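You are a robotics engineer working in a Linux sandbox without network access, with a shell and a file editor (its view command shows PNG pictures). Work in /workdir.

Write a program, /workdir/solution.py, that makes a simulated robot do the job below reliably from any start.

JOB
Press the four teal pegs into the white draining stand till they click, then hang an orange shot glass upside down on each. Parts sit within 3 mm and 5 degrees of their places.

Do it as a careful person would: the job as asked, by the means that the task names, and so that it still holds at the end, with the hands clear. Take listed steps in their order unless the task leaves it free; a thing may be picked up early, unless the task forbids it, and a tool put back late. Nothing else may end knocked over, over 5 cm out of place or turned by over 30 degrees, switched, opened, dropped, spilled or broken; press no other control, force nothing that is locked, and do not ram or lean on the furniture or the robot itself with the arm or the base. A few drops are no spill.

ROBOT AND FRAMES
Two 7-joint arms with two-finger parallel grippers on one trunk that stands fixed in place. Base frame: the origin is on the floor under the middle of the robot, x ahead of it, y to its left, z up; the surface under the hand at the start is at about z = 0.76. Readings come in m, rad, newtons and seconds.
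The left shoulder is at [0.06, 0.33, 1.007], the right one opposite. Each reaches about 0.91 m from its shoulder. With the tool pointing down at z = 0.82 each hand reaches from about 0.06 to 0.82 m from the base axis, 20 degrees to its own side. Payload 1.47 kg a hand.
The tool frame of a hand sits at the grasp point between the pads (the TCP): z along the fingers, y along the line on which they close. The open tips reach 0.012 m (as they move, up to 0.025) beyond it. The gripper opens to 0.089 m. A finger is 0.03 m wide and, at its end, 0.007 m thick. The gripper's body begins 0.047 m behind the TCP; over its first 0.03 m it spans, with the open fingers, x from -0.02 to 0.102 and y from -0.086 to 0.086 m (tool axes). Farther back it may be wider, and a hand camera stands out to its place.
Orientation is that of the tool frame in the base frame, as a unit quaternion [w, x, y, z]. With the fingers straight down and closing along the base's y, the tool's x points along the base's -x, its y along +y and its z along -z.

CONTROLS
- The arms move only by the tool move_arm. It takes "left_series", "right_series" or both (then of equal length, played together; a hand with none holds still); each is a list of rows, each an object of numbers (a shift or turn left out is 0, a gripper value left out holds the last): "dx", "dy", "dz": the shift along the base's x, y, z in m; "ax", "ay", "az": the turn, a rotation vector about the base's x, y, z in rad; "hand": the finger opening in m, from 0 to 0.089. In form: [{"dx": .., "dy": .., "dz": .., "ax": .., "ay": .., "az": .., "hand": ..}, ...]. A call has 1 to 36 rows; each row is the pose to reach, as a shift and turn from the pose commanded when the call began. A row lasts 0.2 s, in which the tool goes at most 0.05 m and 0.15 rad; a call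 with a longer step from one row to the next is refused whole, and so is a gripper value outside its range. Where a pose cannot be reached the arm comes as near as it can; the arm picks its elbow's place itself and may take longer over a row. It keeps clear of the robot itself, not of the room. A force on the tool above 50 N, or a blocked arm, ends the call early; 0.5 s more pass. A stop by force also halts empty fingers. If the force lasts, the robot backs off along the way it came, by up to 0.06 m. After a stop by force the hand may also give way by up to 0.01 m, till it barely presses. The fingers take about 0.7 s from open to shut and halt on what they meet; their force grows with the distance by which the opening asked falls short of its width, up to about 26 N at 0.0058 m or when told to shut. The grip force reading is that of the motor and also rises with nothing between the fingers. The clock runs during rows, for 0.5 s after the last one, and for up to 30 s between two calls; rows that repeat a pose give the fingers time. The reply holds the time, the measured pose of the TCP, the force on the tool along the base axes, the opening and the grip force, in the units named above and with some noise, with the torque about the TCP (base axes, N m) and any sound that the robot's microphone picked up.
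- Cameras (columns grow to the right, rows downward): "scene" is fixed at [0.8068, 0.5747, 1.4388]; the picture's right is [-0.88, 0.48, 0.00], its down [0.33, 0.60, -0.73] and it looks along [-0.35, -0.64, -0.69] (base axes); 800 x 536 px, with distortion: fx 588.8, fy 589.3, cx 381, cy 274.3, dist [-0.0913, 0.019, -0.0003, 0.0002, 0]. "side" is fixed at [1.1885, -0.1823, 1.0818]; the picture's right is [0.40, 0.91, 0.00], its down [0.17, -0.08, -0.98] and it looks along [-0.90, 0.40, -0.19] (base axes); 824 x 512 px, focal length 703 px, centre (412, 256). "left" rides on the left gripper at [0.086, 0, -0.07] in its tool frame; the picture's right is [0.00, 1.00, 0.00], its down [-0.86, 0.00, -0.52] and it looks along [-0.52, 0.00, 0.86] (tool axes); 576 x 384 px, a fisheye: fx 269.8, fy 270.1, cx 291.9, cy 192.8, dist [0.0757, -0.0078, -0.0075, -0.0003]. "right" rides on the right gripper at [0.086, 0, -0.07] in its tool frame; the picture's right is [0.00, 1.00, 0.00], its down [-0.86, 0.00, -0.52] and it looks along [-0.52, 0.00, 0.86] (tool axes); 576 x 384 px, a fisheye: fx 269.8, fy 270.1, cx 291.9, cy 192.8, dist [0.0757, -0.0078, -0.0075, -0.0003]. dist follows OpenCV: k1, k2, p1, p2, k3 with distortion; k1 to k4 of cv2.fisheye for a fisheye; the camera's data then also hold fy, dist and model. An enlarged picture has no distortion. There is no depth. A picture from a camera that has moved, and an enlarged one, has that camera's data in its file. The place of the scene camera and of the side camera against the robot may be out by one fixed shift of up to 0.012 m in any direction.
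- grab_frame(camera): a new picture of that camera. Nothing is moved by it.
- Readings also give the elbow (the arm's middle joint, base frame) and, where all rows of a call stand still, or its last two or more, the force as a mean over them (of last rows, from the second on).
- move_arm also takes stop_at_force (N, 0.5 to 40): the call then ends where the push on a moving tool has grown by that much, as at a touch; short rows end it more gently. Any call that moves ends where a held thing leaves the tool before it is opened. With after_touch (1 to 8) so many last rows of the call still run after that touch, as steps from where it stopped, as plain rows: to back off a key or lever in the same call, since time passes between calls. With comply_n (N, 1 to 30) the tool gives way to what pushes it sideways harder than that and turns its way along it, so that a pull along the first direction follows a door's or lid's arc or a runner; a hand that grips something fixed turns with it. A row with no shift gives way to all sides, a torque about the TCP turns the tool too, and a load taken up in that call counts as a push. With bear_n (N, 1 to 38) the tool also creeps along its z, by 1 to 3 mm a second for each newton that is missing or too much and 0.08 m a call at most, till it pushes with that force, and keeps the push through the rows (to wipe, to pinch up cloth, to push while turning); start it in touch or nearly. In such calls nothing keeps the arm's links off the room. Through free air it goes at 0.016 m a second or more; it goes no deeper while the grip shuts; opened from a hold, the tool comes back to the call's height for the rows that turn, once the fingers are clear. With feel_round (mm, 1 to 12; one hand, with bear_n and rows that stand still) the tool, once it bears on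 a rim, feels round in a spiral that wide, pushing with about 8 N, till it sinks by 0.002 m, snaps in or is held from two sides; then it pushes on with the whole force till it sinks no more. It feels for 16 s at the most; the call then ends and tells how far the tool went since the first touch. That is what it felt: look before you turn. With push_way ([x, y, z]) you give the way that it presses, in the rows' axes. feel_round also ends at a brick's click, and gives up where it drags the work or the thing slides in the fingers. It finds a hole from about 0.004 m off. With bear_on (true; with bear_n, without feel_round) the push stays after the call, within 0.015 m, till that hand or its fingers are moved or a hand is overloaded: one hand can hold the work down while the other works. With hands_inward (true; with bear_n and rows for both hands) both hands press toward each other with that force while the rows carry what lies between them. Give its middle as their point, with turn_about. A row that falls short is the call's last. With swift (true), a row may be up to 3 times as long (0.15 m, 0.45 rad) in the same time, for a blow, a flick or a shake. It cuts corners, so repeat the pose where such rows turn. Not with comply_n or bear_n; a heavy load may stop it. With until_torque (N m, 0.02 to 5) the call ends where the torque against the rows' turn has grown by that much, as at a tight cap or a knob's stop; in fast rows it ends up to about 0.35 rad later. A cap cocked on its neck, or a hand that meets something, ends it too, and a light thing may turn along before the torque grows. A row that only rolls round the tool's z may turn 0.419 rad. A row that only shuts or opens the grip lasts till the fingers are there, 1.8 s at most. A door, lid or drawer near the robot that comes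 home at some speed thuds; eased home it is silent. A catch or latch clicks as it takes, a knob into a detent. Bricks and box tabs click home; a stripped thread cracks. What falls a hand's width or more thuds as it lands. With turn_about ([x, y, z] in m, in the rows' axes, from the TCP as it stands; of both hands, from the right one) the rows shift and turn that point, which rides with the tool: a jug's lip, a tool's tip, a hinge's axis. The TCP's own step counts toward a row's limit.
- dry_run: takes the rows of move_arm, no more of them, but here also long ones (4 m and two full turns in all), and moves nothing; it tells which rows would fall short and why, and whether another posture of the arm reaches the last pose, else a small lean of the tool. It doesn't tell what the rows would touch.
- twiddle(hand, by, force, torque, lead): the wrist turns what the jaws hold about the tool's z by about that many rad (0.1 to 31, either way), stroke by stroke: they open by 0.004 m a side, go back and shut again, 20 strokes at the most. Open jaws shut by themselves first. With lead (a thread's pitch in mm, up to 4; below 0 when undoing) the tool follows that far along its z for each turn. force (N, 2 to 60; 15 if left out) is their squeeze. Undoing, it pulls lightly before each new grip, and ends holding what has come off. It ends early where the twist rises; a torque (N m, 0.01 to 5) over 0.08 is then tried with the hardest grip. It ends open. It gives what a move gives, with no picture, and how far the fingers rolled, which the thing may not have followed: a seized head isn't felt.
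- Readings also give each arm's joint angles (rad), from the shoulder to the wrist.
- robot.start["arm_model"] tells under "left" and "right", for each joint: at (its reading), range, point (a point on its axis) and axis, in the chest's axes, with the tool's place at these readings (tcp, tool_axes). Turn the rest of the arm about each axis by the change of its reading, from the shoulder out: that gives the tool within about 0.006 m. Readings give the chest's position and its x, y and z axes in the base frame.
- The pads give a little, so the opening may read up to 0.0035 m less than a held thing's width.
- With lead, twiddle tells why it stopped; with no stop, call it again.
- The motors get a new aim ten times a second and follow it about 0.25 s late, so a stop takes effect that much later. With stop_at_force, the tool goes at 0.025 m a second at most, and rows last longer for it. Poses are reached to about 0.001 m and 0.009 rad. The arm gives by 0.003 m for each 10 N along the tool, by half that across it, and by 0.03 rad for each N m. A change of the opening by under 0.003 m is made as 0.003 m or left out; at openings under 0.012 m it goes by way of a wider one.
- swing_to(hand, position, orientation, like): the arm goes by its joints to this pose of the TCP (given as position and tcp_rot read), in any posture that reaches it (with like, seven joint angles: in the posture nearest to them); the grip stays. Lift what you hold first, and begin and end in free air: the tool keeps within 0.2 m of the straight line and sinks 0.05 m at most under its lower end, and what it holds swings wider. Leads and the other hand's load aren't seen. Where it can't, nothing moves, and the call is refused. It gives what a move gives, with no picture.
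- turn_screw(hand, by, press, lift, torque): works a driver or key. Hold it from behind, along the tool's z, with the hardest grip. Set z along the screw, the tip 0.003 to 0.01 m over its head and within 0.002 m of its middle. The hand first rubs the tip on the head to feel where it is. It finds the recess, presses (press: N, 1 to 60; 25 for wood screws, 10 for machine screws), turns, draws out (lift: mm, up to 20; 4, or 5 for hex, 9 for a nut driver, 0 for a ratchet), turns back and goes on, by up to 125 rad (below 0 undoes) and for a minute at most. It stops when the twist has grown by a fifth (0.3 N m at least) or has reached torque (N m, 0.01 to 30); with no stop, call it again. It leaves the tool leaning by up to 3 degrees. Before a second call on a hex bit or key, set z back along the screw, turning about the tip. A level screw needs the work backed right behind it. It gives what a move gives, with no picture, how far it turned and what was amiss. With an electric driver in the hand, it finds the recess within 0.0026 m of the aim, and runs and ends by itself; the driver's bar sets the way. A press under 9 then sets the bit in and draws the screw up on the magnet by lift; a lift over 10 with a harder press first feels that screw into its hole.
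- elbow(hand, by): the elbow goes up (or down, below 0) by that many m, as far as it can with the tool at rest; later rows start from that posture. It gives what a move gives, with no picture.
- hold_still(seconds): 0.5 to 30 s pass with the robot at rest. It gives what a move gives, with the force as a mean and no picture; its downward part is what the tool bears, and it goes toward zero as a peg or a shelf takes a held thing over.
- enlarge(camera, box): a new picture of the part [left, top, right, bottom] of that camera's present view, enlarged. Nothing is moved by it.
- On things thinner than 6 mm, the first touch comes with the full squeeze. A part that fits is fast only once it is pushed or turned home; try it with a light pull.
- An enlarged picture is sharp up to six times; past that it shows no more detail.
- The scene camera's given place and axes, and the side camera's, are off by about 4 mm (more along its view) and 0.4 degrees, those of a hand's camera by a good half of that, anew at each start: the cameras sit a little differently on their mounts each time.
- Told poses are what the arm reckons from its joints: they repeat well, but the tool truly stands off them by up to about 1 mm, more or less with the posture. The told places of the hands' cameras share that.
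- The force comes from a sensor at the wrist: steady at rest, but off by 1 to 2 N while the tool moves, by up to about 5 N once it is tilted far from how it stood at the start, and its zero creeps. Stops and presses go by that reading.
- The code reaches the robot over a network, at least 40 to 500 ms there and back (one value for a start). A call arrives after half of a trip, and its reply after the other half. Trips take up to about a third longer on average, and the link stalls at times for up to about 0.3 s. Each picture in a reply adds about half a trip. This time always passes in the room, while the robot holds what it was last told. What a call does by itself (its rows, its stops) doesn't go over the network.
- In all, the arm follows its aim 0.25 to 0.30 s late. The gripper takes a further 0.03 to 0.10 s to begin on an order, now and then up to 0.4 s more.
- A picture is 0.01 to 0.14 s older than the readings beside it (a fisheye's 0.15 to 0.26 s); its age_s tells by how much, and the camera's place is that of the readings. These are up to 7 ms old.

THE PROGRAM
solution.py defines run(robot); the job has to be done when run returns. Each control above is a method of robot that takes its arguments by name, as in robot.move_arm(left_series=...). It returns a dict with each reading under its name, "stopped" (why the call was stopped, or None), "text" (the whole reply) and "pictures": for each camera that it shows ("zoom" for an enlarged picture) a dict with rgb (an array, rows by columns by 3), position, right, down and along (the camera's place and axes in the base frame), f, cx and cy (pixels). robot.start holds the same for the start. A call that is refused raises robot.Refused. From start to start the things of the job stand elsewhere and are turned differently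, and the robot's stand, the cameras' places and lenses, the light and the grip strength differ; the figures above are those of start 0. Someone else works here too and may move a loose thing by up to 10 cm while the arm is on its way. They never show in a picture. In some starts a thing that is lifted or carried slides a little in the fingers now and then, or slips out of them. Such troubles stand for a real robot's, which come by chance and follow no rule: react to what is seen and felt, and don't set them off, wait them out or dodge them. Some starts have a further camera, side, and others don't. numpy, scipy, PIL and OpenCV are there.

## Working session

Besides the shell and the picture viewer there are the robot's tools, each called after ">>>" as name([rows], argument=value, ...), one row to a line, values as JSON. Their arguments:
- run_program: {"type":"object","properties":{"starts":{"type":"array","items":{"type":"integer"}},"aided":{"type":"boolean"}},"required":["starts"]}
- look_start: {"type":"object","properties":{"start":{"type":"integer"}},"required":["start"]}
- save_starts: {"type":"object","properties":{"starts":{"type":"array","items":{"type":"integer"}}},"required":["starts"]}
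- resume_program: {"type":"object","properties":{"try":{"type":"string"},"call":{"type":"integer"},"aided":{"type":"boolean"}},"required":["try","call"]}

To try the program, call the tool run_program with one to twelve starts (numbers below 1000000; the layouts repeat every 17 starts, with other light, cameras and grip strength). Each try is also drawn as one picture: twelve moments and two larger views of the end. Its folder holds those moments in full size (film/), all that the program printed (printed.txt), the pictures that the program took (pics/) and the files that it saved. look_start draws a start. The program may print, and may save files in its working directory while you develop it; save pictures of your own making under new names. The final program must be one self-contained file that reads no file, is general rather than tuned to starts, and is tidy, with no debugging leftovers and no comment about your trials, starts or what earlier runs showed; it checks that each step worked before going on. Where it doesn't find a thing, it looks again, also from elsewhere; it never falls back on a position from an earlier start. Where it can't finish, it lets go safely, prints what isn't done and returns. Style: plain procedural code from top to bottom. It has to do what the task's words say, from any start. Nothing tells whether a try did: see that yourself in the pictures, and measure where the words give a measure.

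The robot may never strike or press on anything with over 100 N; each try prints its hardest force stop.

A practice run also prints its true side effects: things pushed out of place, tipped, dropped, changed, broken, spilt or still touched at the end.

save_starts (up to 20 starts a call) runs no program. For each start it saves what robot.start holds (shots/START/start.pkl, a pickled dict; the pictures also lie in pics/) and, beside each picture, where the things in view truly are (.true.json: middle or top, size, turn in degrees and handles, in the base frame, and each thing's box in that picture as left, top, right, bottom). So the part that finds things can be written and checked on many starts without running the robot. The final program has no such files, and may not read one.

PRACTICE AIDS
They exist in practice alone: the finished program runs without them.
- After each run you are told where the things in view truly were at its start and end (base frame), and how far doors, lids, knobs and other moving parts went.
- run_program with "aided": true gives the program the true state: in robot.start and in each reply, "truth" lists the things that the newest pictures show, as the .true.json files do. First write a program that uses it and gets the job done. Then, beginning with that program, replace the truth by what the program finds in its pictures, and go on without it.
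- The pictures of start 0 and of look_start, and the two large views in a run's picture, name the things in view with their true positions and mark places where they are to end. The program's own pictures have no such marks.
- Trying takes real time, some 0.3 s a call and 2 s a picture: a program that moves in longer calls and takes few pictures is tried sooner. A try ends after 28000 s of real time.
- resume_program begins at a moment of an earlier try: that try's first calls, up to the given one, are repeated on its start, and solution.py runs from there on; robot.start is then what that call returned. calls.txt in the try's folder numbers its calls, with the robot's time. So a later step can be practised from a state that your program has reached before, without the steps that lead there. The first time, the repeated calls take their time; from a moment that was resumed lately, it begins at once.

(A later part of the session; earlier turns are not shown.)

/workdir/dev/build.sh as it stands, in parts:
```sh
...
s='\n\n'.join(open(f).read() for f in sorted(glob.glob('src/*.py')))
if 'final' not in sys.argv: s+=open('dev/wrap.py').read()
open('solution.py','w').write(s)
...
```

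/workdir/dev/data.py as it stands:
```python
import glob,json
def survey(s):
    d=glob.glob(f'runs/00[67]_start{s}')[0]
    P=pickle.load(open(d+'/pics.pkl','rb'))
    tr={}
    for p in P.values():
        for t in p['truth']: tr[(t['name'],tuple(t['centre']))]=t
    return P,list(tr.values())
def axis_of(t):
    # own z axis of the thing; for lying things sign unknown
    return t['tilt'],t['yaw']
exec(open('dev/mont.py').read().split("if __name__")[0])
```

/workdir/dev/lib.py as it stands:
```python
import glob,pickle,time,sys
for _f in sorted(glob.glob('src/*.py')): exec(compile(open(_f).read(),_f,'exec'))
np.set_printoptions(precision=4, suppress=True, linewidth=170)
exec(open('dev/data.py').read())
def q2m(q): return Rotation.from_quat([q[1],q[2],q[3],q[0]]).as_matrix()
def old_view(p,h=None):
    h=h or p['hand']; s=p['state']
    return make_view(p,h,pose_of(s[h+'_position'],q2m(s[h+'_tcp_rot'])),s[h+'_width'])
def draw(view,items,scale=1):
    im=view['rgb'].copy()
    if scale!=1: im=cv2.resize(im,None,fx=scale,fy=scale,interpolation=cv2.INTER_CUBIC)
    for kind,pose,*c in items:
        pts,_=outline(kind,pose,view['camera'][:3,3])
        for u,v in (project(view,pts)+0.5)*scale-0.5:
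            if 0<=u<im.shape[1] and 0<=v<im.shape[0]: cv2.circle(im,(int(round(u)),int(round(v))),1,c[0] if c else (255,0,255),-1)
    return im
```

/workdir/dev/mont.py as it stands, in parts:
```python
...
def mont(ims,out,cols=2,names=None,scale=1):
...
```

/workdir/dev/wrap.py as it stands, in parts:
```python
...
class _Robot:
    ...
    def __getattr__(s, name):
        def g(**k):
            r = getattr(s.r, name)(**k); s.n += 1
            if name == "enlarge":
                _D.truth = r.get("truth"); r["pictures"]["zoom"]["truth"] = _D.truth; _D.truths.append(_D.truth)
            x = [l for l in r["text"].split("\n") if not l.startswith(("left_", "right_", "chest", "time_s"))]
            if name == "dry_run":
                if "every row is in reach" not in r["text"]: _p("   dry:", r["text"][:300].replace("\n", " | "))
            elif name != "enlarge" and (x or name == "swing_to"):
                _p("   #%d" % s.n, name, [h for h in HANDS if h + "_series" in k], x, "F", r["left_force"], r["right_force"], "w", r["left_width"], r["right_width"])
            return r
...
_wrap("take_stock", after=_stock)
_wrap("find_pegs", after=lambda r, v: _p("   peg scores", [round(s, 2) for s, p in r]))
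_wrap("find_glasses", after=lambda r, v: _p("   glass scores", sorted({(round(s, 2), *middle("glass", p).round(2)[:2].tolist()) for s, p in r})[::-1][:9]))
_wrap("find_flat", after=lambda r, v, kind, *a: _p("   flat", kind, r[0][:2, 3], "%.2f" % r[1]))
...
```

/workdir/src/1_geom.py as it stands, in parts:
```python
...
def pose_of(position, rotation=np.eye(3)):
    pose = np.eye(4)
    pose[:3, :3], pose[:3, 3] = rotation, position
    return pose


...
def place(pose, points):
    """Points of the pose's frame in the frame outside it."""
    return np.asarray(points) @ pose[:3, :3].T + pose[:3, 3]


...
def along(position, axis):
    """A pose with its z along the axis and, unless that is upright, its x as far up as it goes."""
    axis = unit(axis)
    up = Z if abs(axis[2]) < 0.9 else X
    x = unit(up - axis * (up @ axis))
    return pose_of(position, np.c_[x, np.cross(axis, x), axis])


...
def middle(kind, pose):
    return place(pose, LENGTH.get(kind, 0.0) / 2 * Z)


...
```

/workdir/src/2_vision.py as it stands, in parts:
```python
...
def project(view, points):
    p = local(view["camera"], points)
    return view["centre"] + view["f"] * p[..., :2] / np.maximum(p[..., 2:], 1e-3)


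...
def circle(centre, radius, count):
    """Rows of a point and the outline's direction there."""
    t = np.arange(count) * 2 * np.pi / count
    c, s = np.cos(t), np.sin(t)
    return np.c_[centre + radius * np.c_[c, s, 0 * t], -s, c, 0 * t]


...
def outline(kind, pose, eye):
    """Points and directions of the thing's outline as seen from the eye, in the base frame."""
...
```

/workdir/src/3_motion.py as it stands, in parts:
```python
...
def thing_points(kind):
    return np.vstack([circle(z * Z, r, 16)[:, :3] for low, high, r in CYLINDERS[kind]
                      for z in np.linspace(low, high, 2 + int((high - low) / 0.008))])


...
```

```bash
cd /workdir && ls runs/009_start7 && wc runs/009_start7/log.txt && cut -c1-190 runs/009_start7/log.txt | head -150
```

```text
calls.txt
film
film.png
log.txt
pics
printed.txt
solution.py
views.pkl
  508 11345 65922 runs/009_start7/log.txt
   0.0 SURVEY #0 []
   0.0    #2 move_arm ['right'] ["right joints allow a turn about the tool's z of: [5.061, -3.665]"] F [-0.3, 0.0, -0.2] [0.2, -0.5, 0.2] w 0.0888 0.0888
   5.0    #3 move_arm ['right'] ["right joints allow a turn about the tool's z of: [4.189, -4.189]"] F [-0.4, 0.0, -0.1] [-0.3, 0.1, 0.1] w 0.0888 0.0888
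   7.6    dry: left hand would fall short: row 9, 10 (row 9: joint 7 at its end (1 is at the shoulder); short by 0.007 m and 2.007 rad; another posture of the arm reaches the last pose)
   7.6    dry: left hand would fall short: row 9, 10 (row 9: joint 7 at its end (1 is at the shoulder); short by 0.007 m and 2.007 rad; another posture of the arm reaches the last pose)
   7.6    dry: left hand would fall short: row 9, 10 (row 9: joint 7 at its end (1 is at the shoulder); short by 0.007 m and 2.007 rad; another posture of the arm reaches the last pose)
   7.6    dry: left hand would fall short: row 9, 10 (row 9: joint 7 at its end (1 is at the shoulder); short by 0.007 m and 2.007 rad; another posture of the arm reaches the last pose)
   7.6    dry: left hand would fall short: row 9, 10 (row 9: joint 7 at its end (1 is at the shoulder); short by 0.007 m and 2.007 rad; another posture of the arm reaches the last pose)
   7.6    dry: left hand would fall short: row 9, 10 (row 9: joint 7 at its end (1 is at the shoulder); short by 0.007 m and 2.025 rad; another posture of the arm reaches the last pose)
   7.6    dry: left hand would fall short: row 9, 10 (row 9: joint 7 at its end (1 is at the shoulder); short by 0.007 m and 2.094 rad; another posture of the arm reaches the last pose)
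   7.6    #11 move_arm ['left'] ["left joints allow a turn about the tool's z of: [1.396, -5.934]"] F [-0.5, 0.1, -0.2] [-0.1, 0.1, 0.3] w 0.0888 0.0888
   9.3    #12 swing_to [] [] F [-0.2, 0.5, -0.1] [-0.1, 0.1, 0.0] w 0.0888 0.0888
  13.6    #14 move_arm ['left'] ["left joints allow a turn about the tool's z of: [3.84, -3.316]"] F [-0.2, 0.0, 0.0] [-0.1, 0.1, 0.0] w 0.0888 0.0888
  14.7    #19 move_arm ['left'] ["left joints allow a turn about the tool's z of: [4.189, -4.014]"] F [-0.1, 0.1, -0.2] [-0.2, 0.0, 0.2] w 0.0888 0.0888
  18.1    #21 move_arm ['right'] ["right joints allow a turn about the tool's z of: [3.316, -3.665]"] F [0.0, 0.1, -0.1] [-0.1, -0.3, 0.2] w 0.0888 0.0888
  21.0    flat stand [ 0.7119 -0.0203] 0.78
  21.0    flat board [ 0.6375 -0.0201] 0.72
  21.0    #26 move_arm ['right'] ["right joints allow a turn about the tool's z of: [4.189, -4.014]"] F [0.0, 0.2, 0.0] [-0.1, 0.1, 0.3] w 0.0888 0.0888
  26.4    #28 move_arm ['left'] ["left joints allow a turn about the tool's z of: [4.538, -3.142]"] F [-0.2, 0.5, 0.0] [-0.2, -0.1, 0.2] w 0.0888 0.0888
  29.0    #33 move_arm ['left'] ["left joints allow a turn about the tool's z of: [2.967, -4.363]"] F [-0.3, 0.3, -0.1] [-0.2, 0.1, 0.0] w 0.0888 0.0888
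  33.2    #38 move_arm ['left'] ["left joints allow a turn about the tool's z of: [4.712, -1.396]"] F [0.0, 0.3, -0.3] [-0.1, 0.1, 0.0] w 0.0888 0.0888
  38.6    #39 move_arm ['left'] ["left joints allow a turn about the tool's z of: [4.887, -1.222]"] F [-0.2, 0.1, 0.0] [-0.1, 0.0, 0.0] w 0.0888 0.0888
  39.8    #44 move_arm ['left'] ["left joints allow a turn about the tool's z of: [3.316, -3.665]"] F [-0.1, -0.2, -0.3] [-0.3, 0.1, 0.2] w 0.0888 0.0888
  44.7    #49 move_arm ['left'] ["left joints allow a turn about the tool's z of: [4.189, -4.189]"] F [-0.2, 0.2, 0.1] [0.1, 0.5, 0.0] w 0.0888 0.0888
  48.9    #51 move_arm ['right'] ["right joints allow a turn about the tool's z of: [3.142, -4.363]"] F [-0.2, 0.1, -0.1] [-0.1, 0.1, 0.1] w 0.0888 0.0888
  51.5    #56 move_arm ['right'] ["right joints allow a turn about the tool's z of: [4.363, -1.745]"] F [-0.3, 0.1, -0.2] [-0.2, 0.0, -0.2] w 0.0888 0.0888
  55.4    #61 move_arm ['right'] ["right joints allow a turn about the tool's z of: [1.396, -4.712]"] F [0.0, -0.2, 0.2] [0.2, -0.2, -0.1] w 0.0888 0.0888
  60.8    #62 move_arm ['right'] ["right joints allow a turn about the tool's z of: [1.222, -4.887]"] F [0.1, 0.1, 0.1] [0.1, 0.1, 0.4] w 0.0888 0.0888
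  62.1    #67 move_arm ['right'] ["right joints allow a turn about the tool's z of: [3.142, -3.142]"] F [0.0, 0.3, 0.1] [0.0, -0.3, 0.6] w 0.0888 0.0888
  66.9    flat stand [ 0.7126 -0.0202] 0.71
  66.9    flat board [ 0.6379 -0.0197] 0.67
  66.9    flat stand [ 0.7149 -0.0202] 0.80
  66.9    flat board [ 0.6399 -0.02  ] 0.79
  66.9    peg scores [np.float64(0.66), np.float64(0.67), np.float64(0.66), np.float64(0.66)]
  66.9    glass scores [(np.float64(0.78), 0.54, -0.06), (np.float64(0.75), 0.55, 0.09), (np.float64(0.73), 0.51, 0.02), (np.float64(0.71), 0.55, -0.13), (np.float64(0.67), 0.55, -0.06), (np
  66.9 STOCK True stand [ 0.7149 -0.0202] err[-0.1 -0.2  0. ] yaw-90.0 cam [ 0.1 -1.7 -0.   1.9  1.8 -2.2] [-0.2 -0.9 -2.   2.5  0.5 -0.9] clicked set()
  66.9       peg [ 0.619 -0.058  0.811] [0. 0. 1.] None err[ 0.1 -0.2  0.2] tilt0/0
  66.9       peg [0.619 0.018 0.811] [0. 0. 1.] None err[-0.  -0.2  0.5] tilt0/0
  66.9       peg [0.619 0.094 0.811] [0. 0. 1.] None err[ 0.1 -0.1  0.2] tilt0/0
  66.9       peg [ 0.619 -0.134  0.811] [0. 0. 1.] None err[ 0.2 -0.1  0.2] tilt0/0
  66.9       glass [ 0.545 -0.058  0.801] [-0. -0. -1.] None err[-0.3 -0.1 -0. ] tilt0/0
  66.9       glass [0.545 0.094 0.801] [-0. -0. -1.] None err[ 0.   0.2 -0. ] tilt0/0
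  66.9       glass [0.509 0.019 0.801] [-0. -0. -1.] None err[-0.1  0.1 -0. ] tilt0/0
  66.9       glass [ 0.545 -0.134  0.801] [-0. -0. -1.] None err[ 0.4  0.1 -0. ] tilt0/0
  66.9 PICK #70 right peg [0.619 0.094 0.811] z [ 0.35  0.35 -0.87] open 0.045 cost 0.67 rel 0.0
  66.9    #71 move_arm ['right'] ["right joints allow a turn about the tool's z of: [3.142, -3.142]"] F [-0.1, 0.4, 0.0] [0.2, -0.2, 0.6] w 0.0888 0.0448
  80.6    #73 move_arm ['right'] ["right joints allow a turn about the tool's z of: [3.665, -3.491]"] F [0.2, 0.2, -0.3] [0.1, 0.1, 0.4] w 0.0888 0.0448
  82.8    #74 move_arm ['right'] ["right joints allow a turn about the tool's z of: [3.665, -3.491]"] F [-0.1, 0.6, -0.3] [0.0, 0.3, 0.7] w 0.0888 0.0448
  83.8    again peg v[30] score 0.94 moved[0.1 0.  0. ] 0.0deg err[ 0.2 -0.1  0.2] tilt0/0
  83.8    #76 move_arm ['right'] ["right joints allow a turn about the tool's z of: [3.84, -3.491]"] F [0.1, 0.2, -0.2] [0.1, 0.1, 0.8] w 0.0888 0.0448
  85.4    again peg v[31] score 0.90 moved[0.4 0.1 0. ] 0.0deg err[0.6 0.  0.2] tilt0/0
  85.4    #78 move_arm ['right'] ["right joints allow a turn about the tool's z of: [3.84, -3.491]"] F [-0.3, 0.4, -0.4] [0.1, 0.4, 0.4] w 0.0888 0.0448
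  86.7       glide within 0.001 calls 1 miss [ 0.1 -0.4 -0. ] [0.1 0.  0.1]
  86.7    #79 move_arm ['right'] ["right joints allow a turn about the tool's z of: [4.014, -3.491]"] F [-0.1, 0.4, -0.1] [0.2, -0.1, 0.5] w 0.0888 0.0448
  89.3       glide within 0.001 calls 1 miss [ 0.2  0.3 -0.5] [-0.1  0.1 -0.2]
  89.3    #80 move_arm ['right'] ["right joints allow a turn about the tool's z of: [4.014, -3.491]"] F [-0.2, 0.5, -0.2] [0.3, -0.2, 0.4] w 0.0888 0.0264
  90.5    closed right 0.0264 F [-0.2, 0.5, -0.2] [0.3, -0.2, 0.4]
  90.5    #81 move_arm ['right'] ["right joints allow a turn about the tool's z of: [3.84, -3.491]"] F [-0.2, 0.3, -0.1] [0.0, 0.0, -0.1] w 0.0888 0.0264
  92.6    #82 move_arm ['right'] ["right joints allow a turn about the tool's z of: [3.665, -3.491]"] F [-0.2, 0.4, -0.2] [0.0, 0.3, 0.3] w 0.0888 0.0264
  94.4    held peg v[32] score 0.90 moved[-0.2 -0.6 -0.3] 0.7deg err[ 0.7 -0.5 -1. ] tilt1/1
  94.4 INSERT_PEG #83 ['right', 0]
  94.4    #85 move_arm ['right'] ["right joints allow a turn about the tool's z of: [3.665, -3.84]"] F [-0.2, 0.2, -0.3] [0.4, 0.0, 0.5] w 0.0888 0.0264
  97.7    held peg v[33] score 0.84 moved[-0.3  0.1 -2.3] 0.9deg err[-0.4 -0.6 -3.1] tilt1/0
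  97.7    again socket v[33] score 0.86 moved[ 0.3 -0.2  0. ] 0.0deg err[ 0.3 -0.4  0. ] yaw-90.0
  97.7    #87 move_arm ['right'] ["right joints allow a turn about the tool's z of: [3.665, -3.665]"] F [-0.3, 0.3, -0.2] [0.3, 0.0, 0.3] w 0.0888 0.0264
  99.7    #88 move_arm ['right'] ["right joints allow a turn about the tool's z of: [3.665, -3.665]"] F [-0.2, 0.4, -0.2] [0.4, 0.4, -0.1] w 0.0888 0.0264
 100.8    #89 move_arm ['right'] ["right joints allow a turn about the tool's z of: [3.665, -3.665]"] F [-0.3, 0.3, -0.2] [0.1, 0.4, -0.5] w 0.0888 0.0264
 101.8    #90 move_arm ['right'] ["right joints allow a turn about the tool's z of: [3.665, -3.665]"] F [-0.3, 0.3, -0.3] [0.2, 0.5, 0.4] w 0.0888 0.0264
 102.8    #91 move_arm ['right'] ["right joints allow a turn about the tool's z of: [3.665, -3.665]"] F [-0.5, 0.2, -0.1] [0.0, 0.2, 0.5] w 0.0888 0.0264
 103.9       glide within 0.0004 calls 5 miss [ 0.6 -0.2 -0.3] [-0.2  0.3  0.1]
 103.9    #92 move_arm ['right'] ["right joints allow a turn about the tool's z of: [3.665, -3.84]"] F [-0.3, 0.3, -0.3] [-1.6, -0.1, 4.4] w 0.0888 0.0264
 107.1    let go right peg origin [ 0.7162 -0.1345  0.7763] tilt 0.3 F [-1.6, -0.1, 4.4]
 107.1    #93 move_arm ['right'] ["right joints allow a turn about the tool's z of: [3.665, -3.84]"] F [-0.2, 0.4, -0.2] [0.0, 0.2, 0.6] w 0.0888 0.0451
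 108.6    #94 move_arm ['right'] ["right joints allow a turn about the tool's z of: [3.665, -3.665]"] F [-0.3, 0.3, -0.1] [0.4, 0.3, 0.4] w 0.0888 0.0451
 110.0 PRESS_PEG #94 [0]
 110.0    #96 move_arm ['right'] ["right joints allow a turn about the tool's z of: [3.665, -3.665]"] F [-0.1, 0.1, -0.2] [0.3, 0.2, 0.4] w 0.0888 0.0451
 111.6    again peg v[34] score 0.93 moved[0.4 0.1 0. ] 0.0deg err[ 0.7 -0.3 -1.5] tilt0/0
 111.6    #98 move_arm ['right'] ["right joints allow a turn about the tool's z of: [3.665, -3.665]"] F [-0.2, 0.2, -0.3] [0.3, 0.0, 0.3] w 0.0888 0.0
 113.0    #99 move_arm ['right'] ["right joints allow a turn about the tool's z of: [3.665, -3.665]"] F [-0.4, 0.2, -0.2] [0.2, 0.3, 0.7] w 0.0888 0.0
 114.1    #100 move_arm ['right'] ["right joints allow a turn about the tool's z of: [3.665, -3.665]"] F [-0.2, -0.1, -0.3] [0.1, 0.5, 0.3] w 0.0888 0.0
 115.2       glide within 0.001 calls 2 miss [-0.6  0.6 -0. ] [-0.3 -0.2 -0. ]
 115.2    #101 move_arm ['right'] ["right joints allow a turn about the tool's z of: [3.665, -3.665]", "stopped in row 10 (right hand): the force on the tool changed by as much as was asked;
 117.8    #102 move_arm ['right'] ["right joints allow a turn about the tool's z of: [3.665, -3.665]"] F [-0.1, 0.0, -0.1] [0.0, 0.6, 3.1] w 0.0888 0.0
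 118.6    #103 move_arm ['right'] ["right joints allow a turn about the tool's z of: [3.665, -3.665]"] F [-0.4, 0.1, -0.3] [0.0, 0.2, 5.0] w 0.0888 0.0
 119.5    #104 move_arm ['right'] ["right joints allow a turn about the tool's z of: [3.665, -3.665]"] F [-0.3, 0.0, -0.2] [-0.5, 0.2, 7.0] w 0.0888 0.0
 120.3    #105 move_arm ['right'] ["right joints allow a turn about the tool's z of: [3.665, -3.665]"] F [-0.3, 0.0, -0.3] [-0.8, 0.3, 9.1] w 0.0888 0.0
 121.2    #106 move_arm ['right'] ["right joints allow a turn about the tool's z of: [3.665, -3.665]"] F [-0.2, 0.1, -0.2] [-0.3, -0.1, 11.0] w 0.0888 0.0
 122.0    #107 move_arm ['right'] ["right joints allow a turn about the tool's z of: [3.665, -3.665]"] F [-0.3, 0.1, -0.2] [-0.5, 0.1, 12.8] w 0.0888 0.0
 122.8    #108 move_arm ['right'] ["right joints allow a turn about the tool's z of: [3.665, -3.665]"] F [-0.2, 0.2, -0.3] [-0.2, -0.1, 15.0] w 0.0888 0.0
 123.7    #109 move_arm ['right'] ["right joints allow a turn about the tool's z of: [3.665, -3.665]"] F [-0.2, 0.0, -0.2] [-0.4, -0.1, 16.7] w 0.0888 0.0
 124.5    #110 move_arm ['right'] ["right joints allow a turn about the tool's z of: [3.665, -3.665]"] F [-0.3, 0.1, -0.3] [-0.6, -0.1, 18.5] w 0.0888 0.0
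 125.4    #111 move_arm ['right'] ["right joints allow a turn about the tool's z of: [3.665, -3.665]"] F [-0.1, 0.3, -0.4] [-0.4, -0.1, 20.8] w 0.0888 0.0
 126.2    #112 move_arm ['right'] ["right joints allow a turn about the tool's z of: [3.665, -3.665]"] F [-0.2, 0.3, -0.2] [-0.1, 0.3, 22.1] w 0.0888 0.0
 127.0    #113 move_arm ['right'] ["right joints allow a turn about the tool's z of: [3.665, -3.665]"] F [-0.1, 0.2, -0.2] [0.3, 0.1, 23.7] w 0.0888 0.0
 127.9    #114 move_arm ['right'] ["right joints allow a turn about the tool's z of: [3.665, -3.665]", 'heard: snap'] F [-0.1, 0.1, -0.4] [-1.1, -0.1, 25.1] w 0.0888 0.0
 128.7    #115 move_arm ['right'] ["right joints allow a turn about the tool's z of: [3.665, -3.665]"] F [-0.3, 0.2, -0.1] [0.2, 0.5, 0.4] w 0.0888 0.0
 130.4    #116 move_arm ['right'] ["right joints allow a turn about the tool's z of: [3.665, -3.665]"] F [-0.4, 0.2, -0.3] [0.0, 0.2, 0.2] w 0.0888 0.0
 131.8 PICK #116 left peg [ 0.619 -0.134  0.811] z [ 0.35 -0.35 -0.87] open 0.045 cost 0.70 rel 0.0
 131.8    #118 move_arm ['right'] ["right joints allow a turn about the tool's z of: [4.014, -4.189]"] F [-0.2, 0.1, -0.1] [0.1, 0.7, 0.5] w 0.0888 0.0
 135.7    #119 move_arm ['left'] ["left joints allow a turn about the tool's z of: [4.189, -4.189]"] F [-0.3, 0.0, 0.1] [0.1, 0.7, 0.5] w 0.0451 0.0
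 136.9    #121 move_arm ['left'] ["left joints allow a turn about the tool's z of: [3.491, -3.665]"] F [0.1, 0.4, 0.0] [-0.2, 0.6, 0.3] w 0.0451 0.0
 141.5    #122 move_arm ['left'] ["left joints allow a turn about the tool's z of: [3.491, -3.665]"] F [-0.2, -0.1, 0.0] [-0.2, 0.5, 0.2] w 0.0451 0.0
 142.5    again peg v[35] score 0.93 moved[-0.8 -0.2  0. ] 0.0deg err[-0.6 -0.3  0.2] tilt0/0
 142.5    #124 move_arm ['left'] ["left joints allow a turn about the tool's z of: [3.491, -3.665]"] F [-0.2, 0.4, 0.2] [-0.2, 0.5, 0.3] w 0.0451 0.0
 144.2    again peg v[36] score 0.89 moved[0.  0.2 0. ] 0.0deg err[-0.5 -0.1  0.2] tilt0/0
 144.2    #126 move_arm ['left'] ["left joints allow a turn about the tool's z of: [3.491, -3.84]"] F [0.0, 0.2, 0.1] [-0.2, 0.6, 0.4] w 0.0451 0.0
 145.4    #127 move_arm ['left'] ["left joints allow a turn about the tool's z of: [3.491, -3.84]"] F [-0.4, 0.5, -0.5] [-0.1, 0.6, 0.2] w 0.0451 0.0
 146.5    #128 move_arm ['left'] ["left joints allow a turn about the tool's z of: [3.491, -3.84]"] F [-0.1, -0.2, -0.8] [-0.3, 0.6, 0.2] w 0.0451 0.0
 147.5       glide within 0.001 calls 3 miss [-0.3  0.3 -0.6] [ 0.2  0.1 -0. ]
 147.5    #129 move_arm ['left'] ["left joints allow a turn about the tool's z of: [3.491, -3.84]"] F [-0.2, -0.1, 0.4] [-0.3, 0.6, 0.2] w 0.0451 0.0
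 150.2       glide within 0.001 calls 1 miss [ 0.1 -0.   0.5] [ 0.2  0.1 -0. ]
 150.2    #130 move_arm ['left'] ["left joints allow a turn about the tool's z of: [3.491, -3.84]"] F [-0.3, 0.2, 0.0] [-0.2, 0.7, 0.3] w 0.0264 0.0
 151.4    closed left 0.0264 F [-0.3, 0.2, 0.0] [-0.2, 0.7, 0.3]
 151.4    #131 move_arm ['left'] ["left joints allow a turn about the tool's z of: [3.491, -3.84]"] F [-0.2, 0.4, -0.2] [-0.2, 0.7, 0.3] w 0.0264 0.0
 153.4    #132 move_arm ['left'] ["left joints allow a turn about the tool's z of: [3.491, -3.665]"] F [0.0, 0.3, -0.4] [-0.2, 0.6, 0.2] w 0.0264 0.0
 155.3    held peg v[37] score 0.82 moved[-0.6  0.6 -1.9] 1.3deg err[-1.3  0.4 -2.6] tilt1/1
 155.3 INSERT_PEG #133 ['left', 3]
 155.3    #135 move_arm ['left'] ["left joints allow a turn about the tool's z of: [3.84, -3.665]"] F [-0.1, 0.1, 0.1] [0.0, 0.6, 0.3] w 0.0264 0.0
 158.5    held peg v[38] score 0.76 moved[-0.6  0.5 -4.9] 0.2deg err[-1.5  0.6 -7.5] tilt0/1
 158.5    again socket v[38] score 0.86 moved[-0.8  0.7  0. ] 0.0deg err[-0.6  0.3  0. ] yaw-90.0
 158.5    #137 move_arm ['left'] ["left joints allow a turn about the tool's z of: [3.84, -3.491]"] F [-0.2, 0.1, -0.4] [0.1, 0.5, 0.4] w 0.0264 0.0
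 160.6    #138 move_arm ['left'] ["left joints allow a turn about the tool's z of: [3.84, -3.665]"] F [-0.1, 0.2, -0.5] [0.1, 0.5, 0.4] w 0.0264 0.0
 161.6    #139 move_arm ['left'] ["left joints allow a turn about the tool's z of: [3.84, -3.665]"] F [-0.1, 0.4, -0.3] [0.1, 0.5, 0.4] w 0.0264 0.0
 162.7    #140 move_arm ['left'] ["left joints allow a turn about the tool's z of: [3.84, -3.665]"] F [0.0, 0.4, -0.3] [0.0, 0.6, 0.3] w 0.0264 0.0
 163.7    #141 move_arm ['left'] ["left joints allow a turn about the tool's z of: [3.665, -3.665]"] F [-0.5, 0.0, -0.2] [0.1, 0.5, 0.4] w 0.0264 0.0
 164.7       glide within 0.0004 calls 5 miss [ 0.1 -0.6 -0.2] [ 0.1 -0.2  0.2]
 164.7    #142 move_arm ['left'] ["left joints allow a turn about the tool's z of: [3.84, -3.665]"] F [0.1, 0.2, -0.4] [0.1, 0.6, 0.3] w 0.0264 0.0
 168.0    let go left peg origin [0.7142 0.0948 0.7731] tilt 0.3 F [0.1, 0.2, -0.4]
 168.0    #143 move_arm ['left'] ["left joints allow a turn about the tool's z of: [3.84, -3.665]"] F [0.2, 0.1, -0.2] [0.2, 0.7, 0.4] w 0.0451 0.0
 169.0    #144 move_arm ['left'] ["left joints allow a turn about the tool's z of: [3.665, -3.491]"] F [-0.1, 0.0, 0.2] [0.0, 0.4, 0.3] w 0.0451 0.0
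 170.5 PRESS_PEG #144 [3]
 170.5    #146 move_arm ['left'] ["left joints allow a turn about the tool's z of: [3.665, -3.665]"] F [-0.1, 0.1, -0.4] [0.1, 0.6, 0.6] w 0.0451 0.0
 172.0    again peg v[39] score 0.89 moved[-0.1  0.2  0. ] 0.0deg err[-0.7  0.5 -1.5] tilt0/0
 172.0    #148 move_arm ['left'] ["left joints allow a turn about the tool's z of: [3.665, -3.665]"] F [-0.4, 0.0, -0.4] [0.2, 0.5, 0.4] w 0.0 0.0
 173.5    #149 move_arm ['left'] ["left joints allow a turn about the tool's z of: [3.665, -3.665]"] F [-0.3, 0.1, 0.1] [0.2, 0.5, 0.4] w 0.0 0.0
 174.5       glide within 0.001 calls 1 miss [-0.3  0.7  0.3] [-0.2 -0.2  0. ]
 174.5    #150 move_arm ['left'] ["left joints allow a turn about the tool's z of: [3.665, -3.665]", "stopped in row 9 (left hand): the force on the tool changed by as much as was asked; the
 176.8    #151 move_arm ['left'] ["left joints allow a turn about the tool's z of: [3.665, -3.665]"] F [-0.4, 0.0, 2.6] [0.2, 0.7, 0.4] w 0.0 0.0
 177.7    #152 move_arm ['left'] ["left joints allow a turn about the tool's z of: [3.665, -3.665]"] F [-0.2, 0.0, 4.7] [0.2, 0.3, 0.4] w 0.0 0.0
 178.6    #153 move_arm ['left'] ["left joints allow a turn about the tool's z of: [3.665, -3.665]"] F [-0.3, 0.2, 7.0] [0.2, 0.6, 0.4] w 0.0 0.0
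 179.4    #154 move_arm ['left'] ["left joints allow a turn about the tool's z of: [3.665, -3.665]"] F [-0.5, 0.6, 8.8] [0.1, 0.6, 0.4] w 0.0 0.0
 180.2    #155 move_arm ['left'] ["left joints allow a turn about the tool's z of: [3.665, -3.665]"] F [-0.9, 0.3, 10.7] [0.2, 0.6, 0.5] w 0.0 0.0
 181.1    #156 move_arm ['left'] ["left joints allow a turn about the tool's z of: [3.665, -3.665]"] F [-1.0, -0.2, 11.8] [0.4, 0.4, 0.4] w 0.0 0.0
 181.9    #157 move_arm ['left'] ["left joints allow a turn about the tool's z of: [3.665, -3.665]"] F [-1.4, 0.2, 14.3] [0.3, 0.6, 0.4] w 0.0 0.0
 182.7    #158 move_arm ['left'] ["left joints allow a turn about the tool's z of: [3.665, -3.665]"] F [-1.2, 0.0, 15.9] [0.4, 0.5, 0.3] w 0.0 0.0
 183.6    #159 move_arm ['left'] ["left joints allow a turn about the tool's z of: [3.665, -3.665]"] F [-0.8, -0.5, 17.9] [0.3, 0.6, 0.4] w 0.0 0.0
 184.4    #160 move_arm ['left'] ["left joints allow a turn about the tool's z of: [3.665, -3.665]"] F [-0.7, -0.1, 19.4] [0.1, 0.4, 0.5] w 0.0 0.0
 185.3    #161 move_arm ['left'] ["left joints allow a turn about the tool's z of: [3.665, -3.665]"] F [-1.3, 0.4, 21.7] [0.2, 0.6, 0.5] w 0.0 0.0
 186.1    #162 move_arm ['left'] ["left joints allow a turn about the tool's z of: [3.665, -3.665]"] F [-1.2, 0.4, 23.6] [0.2, 0.5, 0.4] w 0.0 0.0
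 186.9    #163 move_arm ['left'] ["left joints allow a turn about the tool's z of: [3.665, -3.665]"] F [-1.0, 0.2, 25.3] [0.2, 0.5, 0.3] w 0.0 0.0
```

View /workdir/runs/009_start7/film.png

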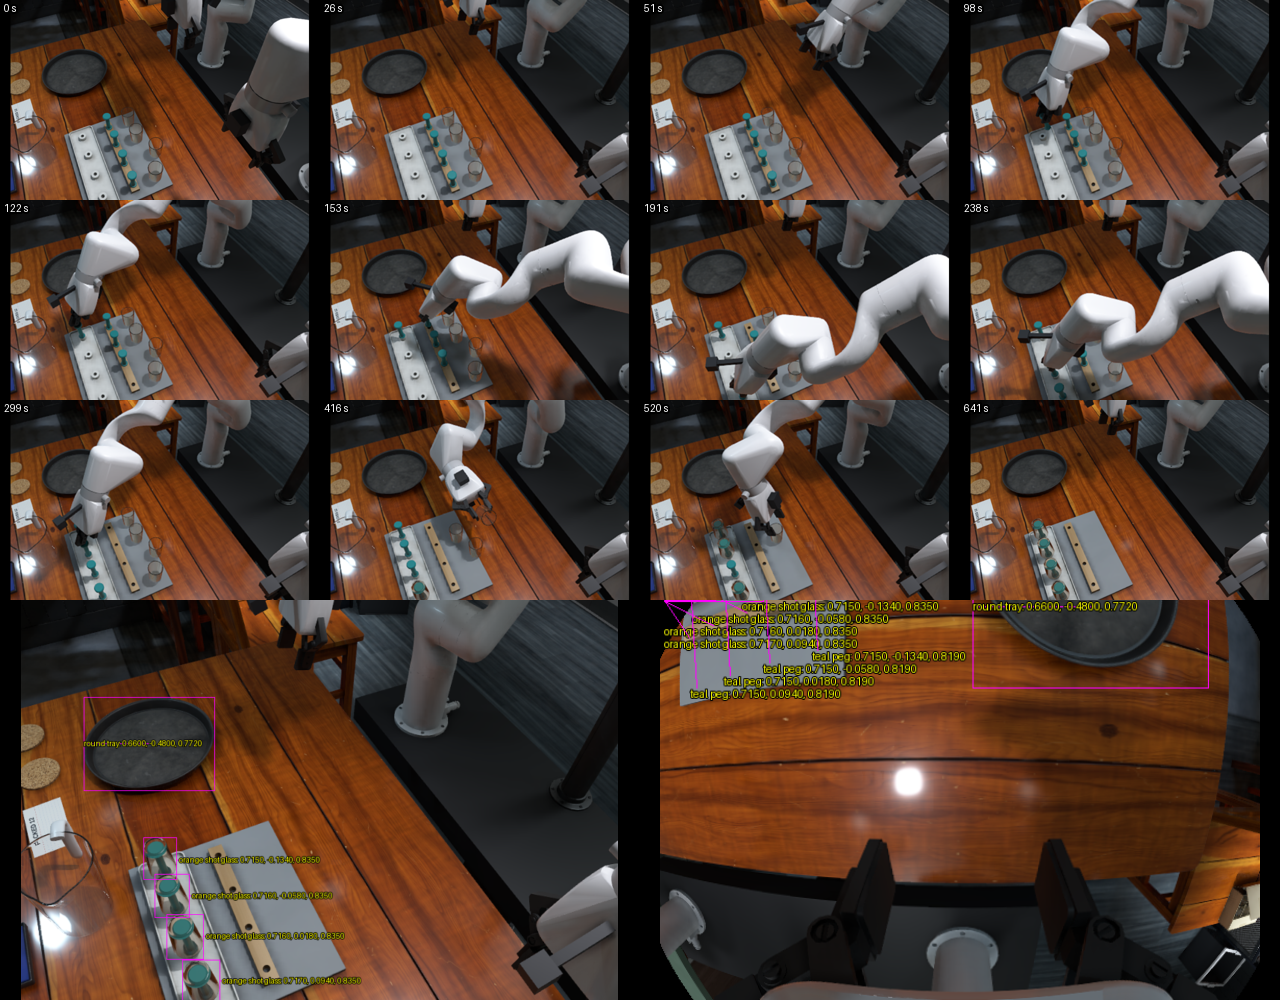

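```bash
cd /workdir && python3 - <<'E'
p='dev/wrap.py'; s=open(p).read()
s=s.replace('''("left_", "right_", "chest", "time_s"))]''','''("left_", "right_", "chest", "time_s", "left joints", "right joints"))]
            x = [l.replace("the force on the tool changed by as much as was asked", "touch")[:150] for l in x]''')
s=s.replace('[round(s, 2) for s, p in r]','[round(float(s), 2) for s, p in r]')
s=s.replace('''sorted({(round(s, 2), *middle("glass", p).round(2)[:2].tolist()) for s, p in r})[::-1][:9]''','''{tuple(middle("glass", p).round(2)[:2].tolist()): round(float(s), 2) for s, p in sorted(r, key=lambda f: f[0])}''')
s=s.replace('r["text"][:300]','r["text"][:160]')
open(p,'w').write(s)
E
sed -n '150,$p' runs/009_start7/log.txt | grep -v "move_arm" | grep -v "glide within 0.001 " | cut -c1-150 | sed -n '22,200p'
```

```text
 276.8    let go right peg origin [ 0.7154 -0.0582  0.7752] tilt 0.3 F [-0.7, -0.6, 3.3]
 279.2 PRESS_PEG #240 [1]
 281.0    again peg v[49] score 0.92 moved[ 0.6 -0.3  0. ] 0.0deg err[ 0.7 -0.  -1.5] tilt0/0
 300.4 PICK #261 right glass [ 0.545 -0.134  0.801] z [-0.3   0.17 -0.94] open 0.066 cost 0.59 rel 0.0
 306.9    again glass v[50] score 0.80 moved[-0.2  0.5  0. ] 0.0deg err[ 0.2  0.7 -0. ] tilt0/0
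 308.5    again glass v[51] score 0.72 moved[ 0.2 -0.   0. ] 0.0deg err[ 0.3  0.7 -0. ] tilt0/0
 315.0    closed right 0.0456 F [-0.3, 0.5, 0.0] [-0.1, 0.0, 0.8]
 318.9    held glass v[52] score 0.70 moved[-1.6  0.1 -0.3] 2.4deg err[-1.3  1.2 -0.5] tilt2/2
 318.9 HAND_OVER #275 ['right']
 326.7    held glass v[53] score 0.73 moved[ 0.9 -0.  -0.3] 1.8deg err[-0.1  0.3 -1.6] tilt85/86
 334.4    held glass v[54, 55] score 0.72 moved[0.4 0.  1. ] 1.3deg err[ 0.3  0.3 -0.6] tilt85/86
 340.0    closed left 0.0397 F [-1.5, 0.7, 0.2] [0.7, -0.6, -0.4]
 340.0    let go right glass origin [ 0.4738 -0.0325  0.9434] tilt 95.4 F [0.7, -0.6, -0.4]
 347.6    held glass v[56] score 0.62 moved[ 2.1 -8.2  3.4] 1.5deg err[ 2.5 -8.   3.6] tilt86/86
 347.6 HANG_GLASS #293 ['left', 3]
 354.7    held glass v[57] score 0.67 moved[ 0.8 -0.3  4.5] 1.0deg err[-2.1  0.6 -3.5] tilt179/179
 354.7    again peg v[57] score 0.98 moved[ 0.4 -0.7  0. ] 0.0deg err[-0.3 -0.2 -0.5] tilt0/0
 365.0       glide within 0.0005 calls 5 miss [0.3 0.5 0.9] [-0.4 -0.3  0.2]
 368.0    let go left glass origin [0.7145 0.0941 0.7998] tilt 0.2 F [-0.3, 0.4, 0.6]
 371.1    again glass v[58] score 0.75 moved[ 1.8 -0.2  0. ] 0.0deg err[ 0.5 -0.4  0.5] tilt180/180
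 371.1 PICK #308 left glass [0.545 0.094 0.801] z [-0.24 -0.24 -0.94] open 0.066 cost 0.63 rel 0.0
 377.7    again glass v[59] score 0.78 moved[-0.4 -0.4  0. ] 0.0deg err[-0.4 -0.2 -0. ] tilt0/0
 379.3    again glass v[60] score 0.72 moved[ 0.3 -0.   0. ] 0.0deg err[-0.1 -0.2 -0. ] tilt0/0
 385.0    closed left 0.044 F [-0.1, 0.2, 0.0] [0.2, 0.0, 0.5]
 388.9    held glass v[61] score 0.67 moved[-1.1 -0.1  5.9] 3.6deg err[-1.4 -0.2  0.2] tilt4/1
 388.9 HAND_OVER #321 ['left']
 395.8    held glass v[62] score 0.63 moved[0.3 0.1 0.8] 0.4deg err[-0.9  0.7  0.1] tilt61/59
 403.6    held glass v[63, 64] score 0.67 moved[1.9 0.4 0.9] 2.5deg err[1.3 1.  0.9] tilt59/59
 409.2    closed right 0.04 F [1.1, 0.6, -1.4] [-1.3, -0.8, 1.3]
 409.2    let go left glass origin [0.4741 0.0275 0.9585] tilt 121.4 F [1.1, 0.6, -1.4]
 415.8    held glass v[65] score 0.70 moved[-0.2  1.4 -0.4] 2.4deg err[-0.1  2.5  0.3] tilt59/59
 415.8 HANG_GLASS #339 ['right', 0]
 422.9    held glass v[66] score 0.64 moved[ 0.2 -0.8  2.2] 2.6deg err[-0.   0.  -0.9] tilt177/178
 422.9    again peg v[66] score 0.93 moved[-0.1  0.1  0. ] 0.0deg err[ 0.6 -0.2 -0.5] tilt0/0
 432.3       glide within 0.0005 calls 5 miss [ 0.3 -0.3  0.1] [0.  0.2 0.5]
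 434.7    let go right glass origin [ 0.7162 -0.1341  0.8035] tilt 0.1 F [0.1, 0.4, 0.9]
 437.8    again glass v[67] score 0.78 moved[-1.2  0.   0. ] 0.0deg err[-0.6 -0.2  0.5] tilt180/180
 437.8 PICK #353 left glass [0.509 0.019 0.801] z [-0.3  -0.17 -0.94] open 0.066 cost 0.66 rel 0.0
 446.8    again glass v[68] score 0.80 moved[-0.6 -0.1  0. ] 0.0deg err[-0.7 -0.  -0. ] tilt0/0
 448.4    again glass v[69] score 0.71 moved[-0.5 -0.4  0. ] 0.0deg err[-1.1 -0.4 -0. ] tilt0/0
 454.0    closed left 0.0448 F [-0.1, 0.0, 0.3] [0.2, 0.4, 0.3]
 457.9    held glass v[70] score 0.61 moved[-2.5 -2.1 -1.3] 2.0deg err[-3.6 -2.4 -1.5] tilt2/0
 457.9 HAND_OVER #367 ['left']
 464.4    held glass v[71] score 0.68 moved[3.3 1.8 1.6] 1.1deg err[-0.9  0.6 -1. ] tilt84/86
 472.1    held glass v[72, 73] score 0.70 moved[2.9 3.1 2. ] 1.6deg err[2.  3.6 1.9] tilt84/86
 479.9    closed right 0.0408 F [2.3, 0.8, -1.3] [-2.2, -0.3, 1.3]
 479.9    let go left glass origin [0.4799 0.0366 0.9464] tilt 96.4 F [2.3, 0.8, -1.3]
 487.5    held glass v[74] score 0.60 moved[-0.2 -3.2 -2.4] 2.9deg err[ 0.9  0.6 -0.7] tilt85/85
 487.5 HANG_GLASS #386 ['right', 1]
 494.5    held glass v[75] score 0.71 moved[ 0.4 -1.4 -1.7] 0.2deg err[-0.4 -0.3 -2.9] tilt180/179
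 494.5    again peg v[75] score 0.97 moved[-0.1 -0.   0. ] 0.0deg err[ 0.6 -0.  -0.5] tilt0/0
 505.9       glide within 0.0005 calls 5 miss [ 0.1 -0.5  0.1] [ 0.3  0.2 -0. ]
 508.8    let go right glass origin [ 0.7156 -0.0581  0.8007] tilt 0.4 F [0.1, 0.8, 1.1]
 511.9    again glass v[76] score 0.77 moved[1.7 0.7 0. ] 0.0deg err[1.3 0.7 0.5] tilt180/180
 511.9 PICK #402 right glass [ 0.545 -0.058  0.801] z [-0.24  0.24 -0.94] open 0.066 cost 0.67 rel 0.0
 518.5    again glass v[77] score 0.81 moved[0.3 0.9 0. ] 0.0deg err[ 0.   0.8 -0. ] tilt0/0
 520.1    again glass v[78] score 0.77 moved[ 0.8 -1.   0. ] 0.0deg err[ 0.8 -0.2 -0. ] tilt0/0
 525.8    closed right 0.044 F [-0.1, 0.4, 0.0] [-0.1, 0.7, 0.6]
 529.7    held glass v[79] score 0.67 moved[-1.3  1.2 -0.6] 2.0deg err[-1.3  1.4 -0.5] tilt2/1
 529.7 HAND_OVER #415 ['right']
 537.7    held glass v[80] score 0.68 moved[ 0.2  0.5 -0.9] 1.9deg err[-0.5  1.3 -0.9] tilt85/85
 544.1    held glass v[81, 82] score 0.68 moved[ 0.6 -0.7  2. ] 1.5deg err[-0.2  0.7  1.1] tilt84/85
 549.8    closed left 0.0403 F [0.2, 0.0, 0.1] [-1.2, 0.7, -0.3]
 549.8    let go right glass origin [ 0.459  -0.0298  0.9436] tilt 96.2 F [-1.2, 0.7, -0.3]
 557.2    held glass v[83] score 0.73 moved[-1.6 -3.3  1.6] 1.8deg err[-2.  -2.6  2.6] tilt85/85
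 557.2 HANG_GLASS #432 ['left', 2]
 563.5    held glass v[84] score 0.67 moved[-0.1 -0.6  1.1] 1.5deg err[-1.6  0.5 -2.6] tilt178/179
 563.5    again peg v[84] score 0.98 moved[ 0.3 -0.3  0. ] 0.0deg err[-0.3 -0.3 -0.5] tilt0/0
 572.9       glide within 0.0005 calls 5 miss [-0.4  0.4  1. ] [ 0.1 -0.   0. ]
 575.6    let go left glass origin [0.7149 0.0184 0.801 ] tilt 0.1 F [-0.2, 0.5, 0.4]
 578.6    again glass v[85] score 0.76 moved[ 1.3 -0.5  0. ] 0.0deg err[-0.1 -0.7  0.5] tilt180/180
 578.6 SURVEY #446 []
 588.3    flat stand [ 0.7151 -0.0202] 0.43
 588.3    flat board [ 0.6401 -0.0199] 0.84
 634.1    flat stand [ 0.7151 -0.0203] 0.48
 634.1    flat board [ 0.64 -0.02] 0.85
 634.1 STOCK True stand [ 0.7151 -0.0203] err[ 0.1 -0.3  0. ] yaw-90.0 cam [ 0.1 -1.7 -0.   1.9  1.8 -2.2] [-0.2 -0.9 -2.   2.5  0.5 -0.9] clicked {0,
 634.1       peg [ 0.715 -0.134  0.818] [0. 0. 1.] 0 err[-0.2 -0.3 -0.5] tilt0/0
 634.1       glass [ 0.715 -0.133  0.834] [ 0.01 -0.    1.  ] 0 err[ 0.2  0.6 -0.6] tilt180/180
 634.1       peg [ 0.715 -0.058  0.818] [0. 0. 1.] 1 err[-0.  -0.3 -0.5] tilt0/0
 634.1       glass [ 0.715 -0.058  0.835] [-0.    0.01  1.  ] 1 err[-0.6  0.2  0.1] tilt180/180
 634.1       peg [0.715 0.018 0.818] [0. 0. 1.] 2 err[ 0.1 -0.3 -0.5] tilt0/0
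 634.1       glass [0.716 0.018 0.835] [-0.   -0.01  1.  ] 2 err[-0.1 -0.3  0.1] tilt180/180
 634.1       peg [0.715 0.094 0.818] [0. 0. 1.] 3 err[ 0.3 -0.3 -0.5] tilt0/0
 634.1       glass [0.716 0.094 0.835] [ 0. -0.  1.] 3 err[-0.7 -0.3 -0.2] tilt180/180
 640.6 END real 748 cpu 35
```

```bash
cd /workdir && cat >> dev/lib.py <<'E'

def load_views(run):
    d=glob.glob(f'runs/{run}*')[0]; V=pickle.load(open(d+'/views.pkl','rb'))
    for v in V:
        v['rgb']=cv2.imdecode(v.pop('jpg'),1); v['free']=cv2.imdecode(v.pop('mask'),0); v['maps']={}
    return V
def crop(v,items,pts,size=520,gain=1.0,margin=15):
    px=project(v,pts); c=(px.min(0)+px.max(0))/2; h=np.ptp(px,axis=0).max()/2+margin; s=size/(2*h)
    M=np.array([[s,0,size/2-s*c[0]],[0,s,size/2-s*c[1]]])
    im=cv2.warpAffine(v['rgb'],M,(size,size),flags=cv2.INTER_CUBIC)
    im=(255*(im/255.)**gain).astype(np.uint8)
    for kind,pose,*col in items:
        p,_=outline(kind,pose,v['camera'][:3,3])
        for u,w in project(v,p)*s+M[:,2]: cv2.circle(im,(int(round(u)),int(round(w))),1,col[0] if col else (255,0,255),-1)
    return im
E
cat > dev/t8.py <<'E'
exec(open('dev/lib.py').read())
V=load_views('009')
ims=[]
for n,kind,pose in((31,'peg',pose_of([0.619,0.094,0.771])),(36,'peg',pose_of([0.619,-0.134,0.771])),(38,'peg',None),(51,'glass',along([0.545,-0.134,0.833],-Z)),(56,'glass',None),(58,'glass',None)):
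    v=V[n]
    if pose is None: pose=[f for f in v['fits'] if f[1]==kind][0][2 if n!=58 else 3]
    ims.append(crop(v,[(kind,pose)],place(pose,thing_points(kind)),gain=0.6))
mont(ims,'view/m.png',3)
E
python3 dev/t8.py
```

```text
(no output)
```

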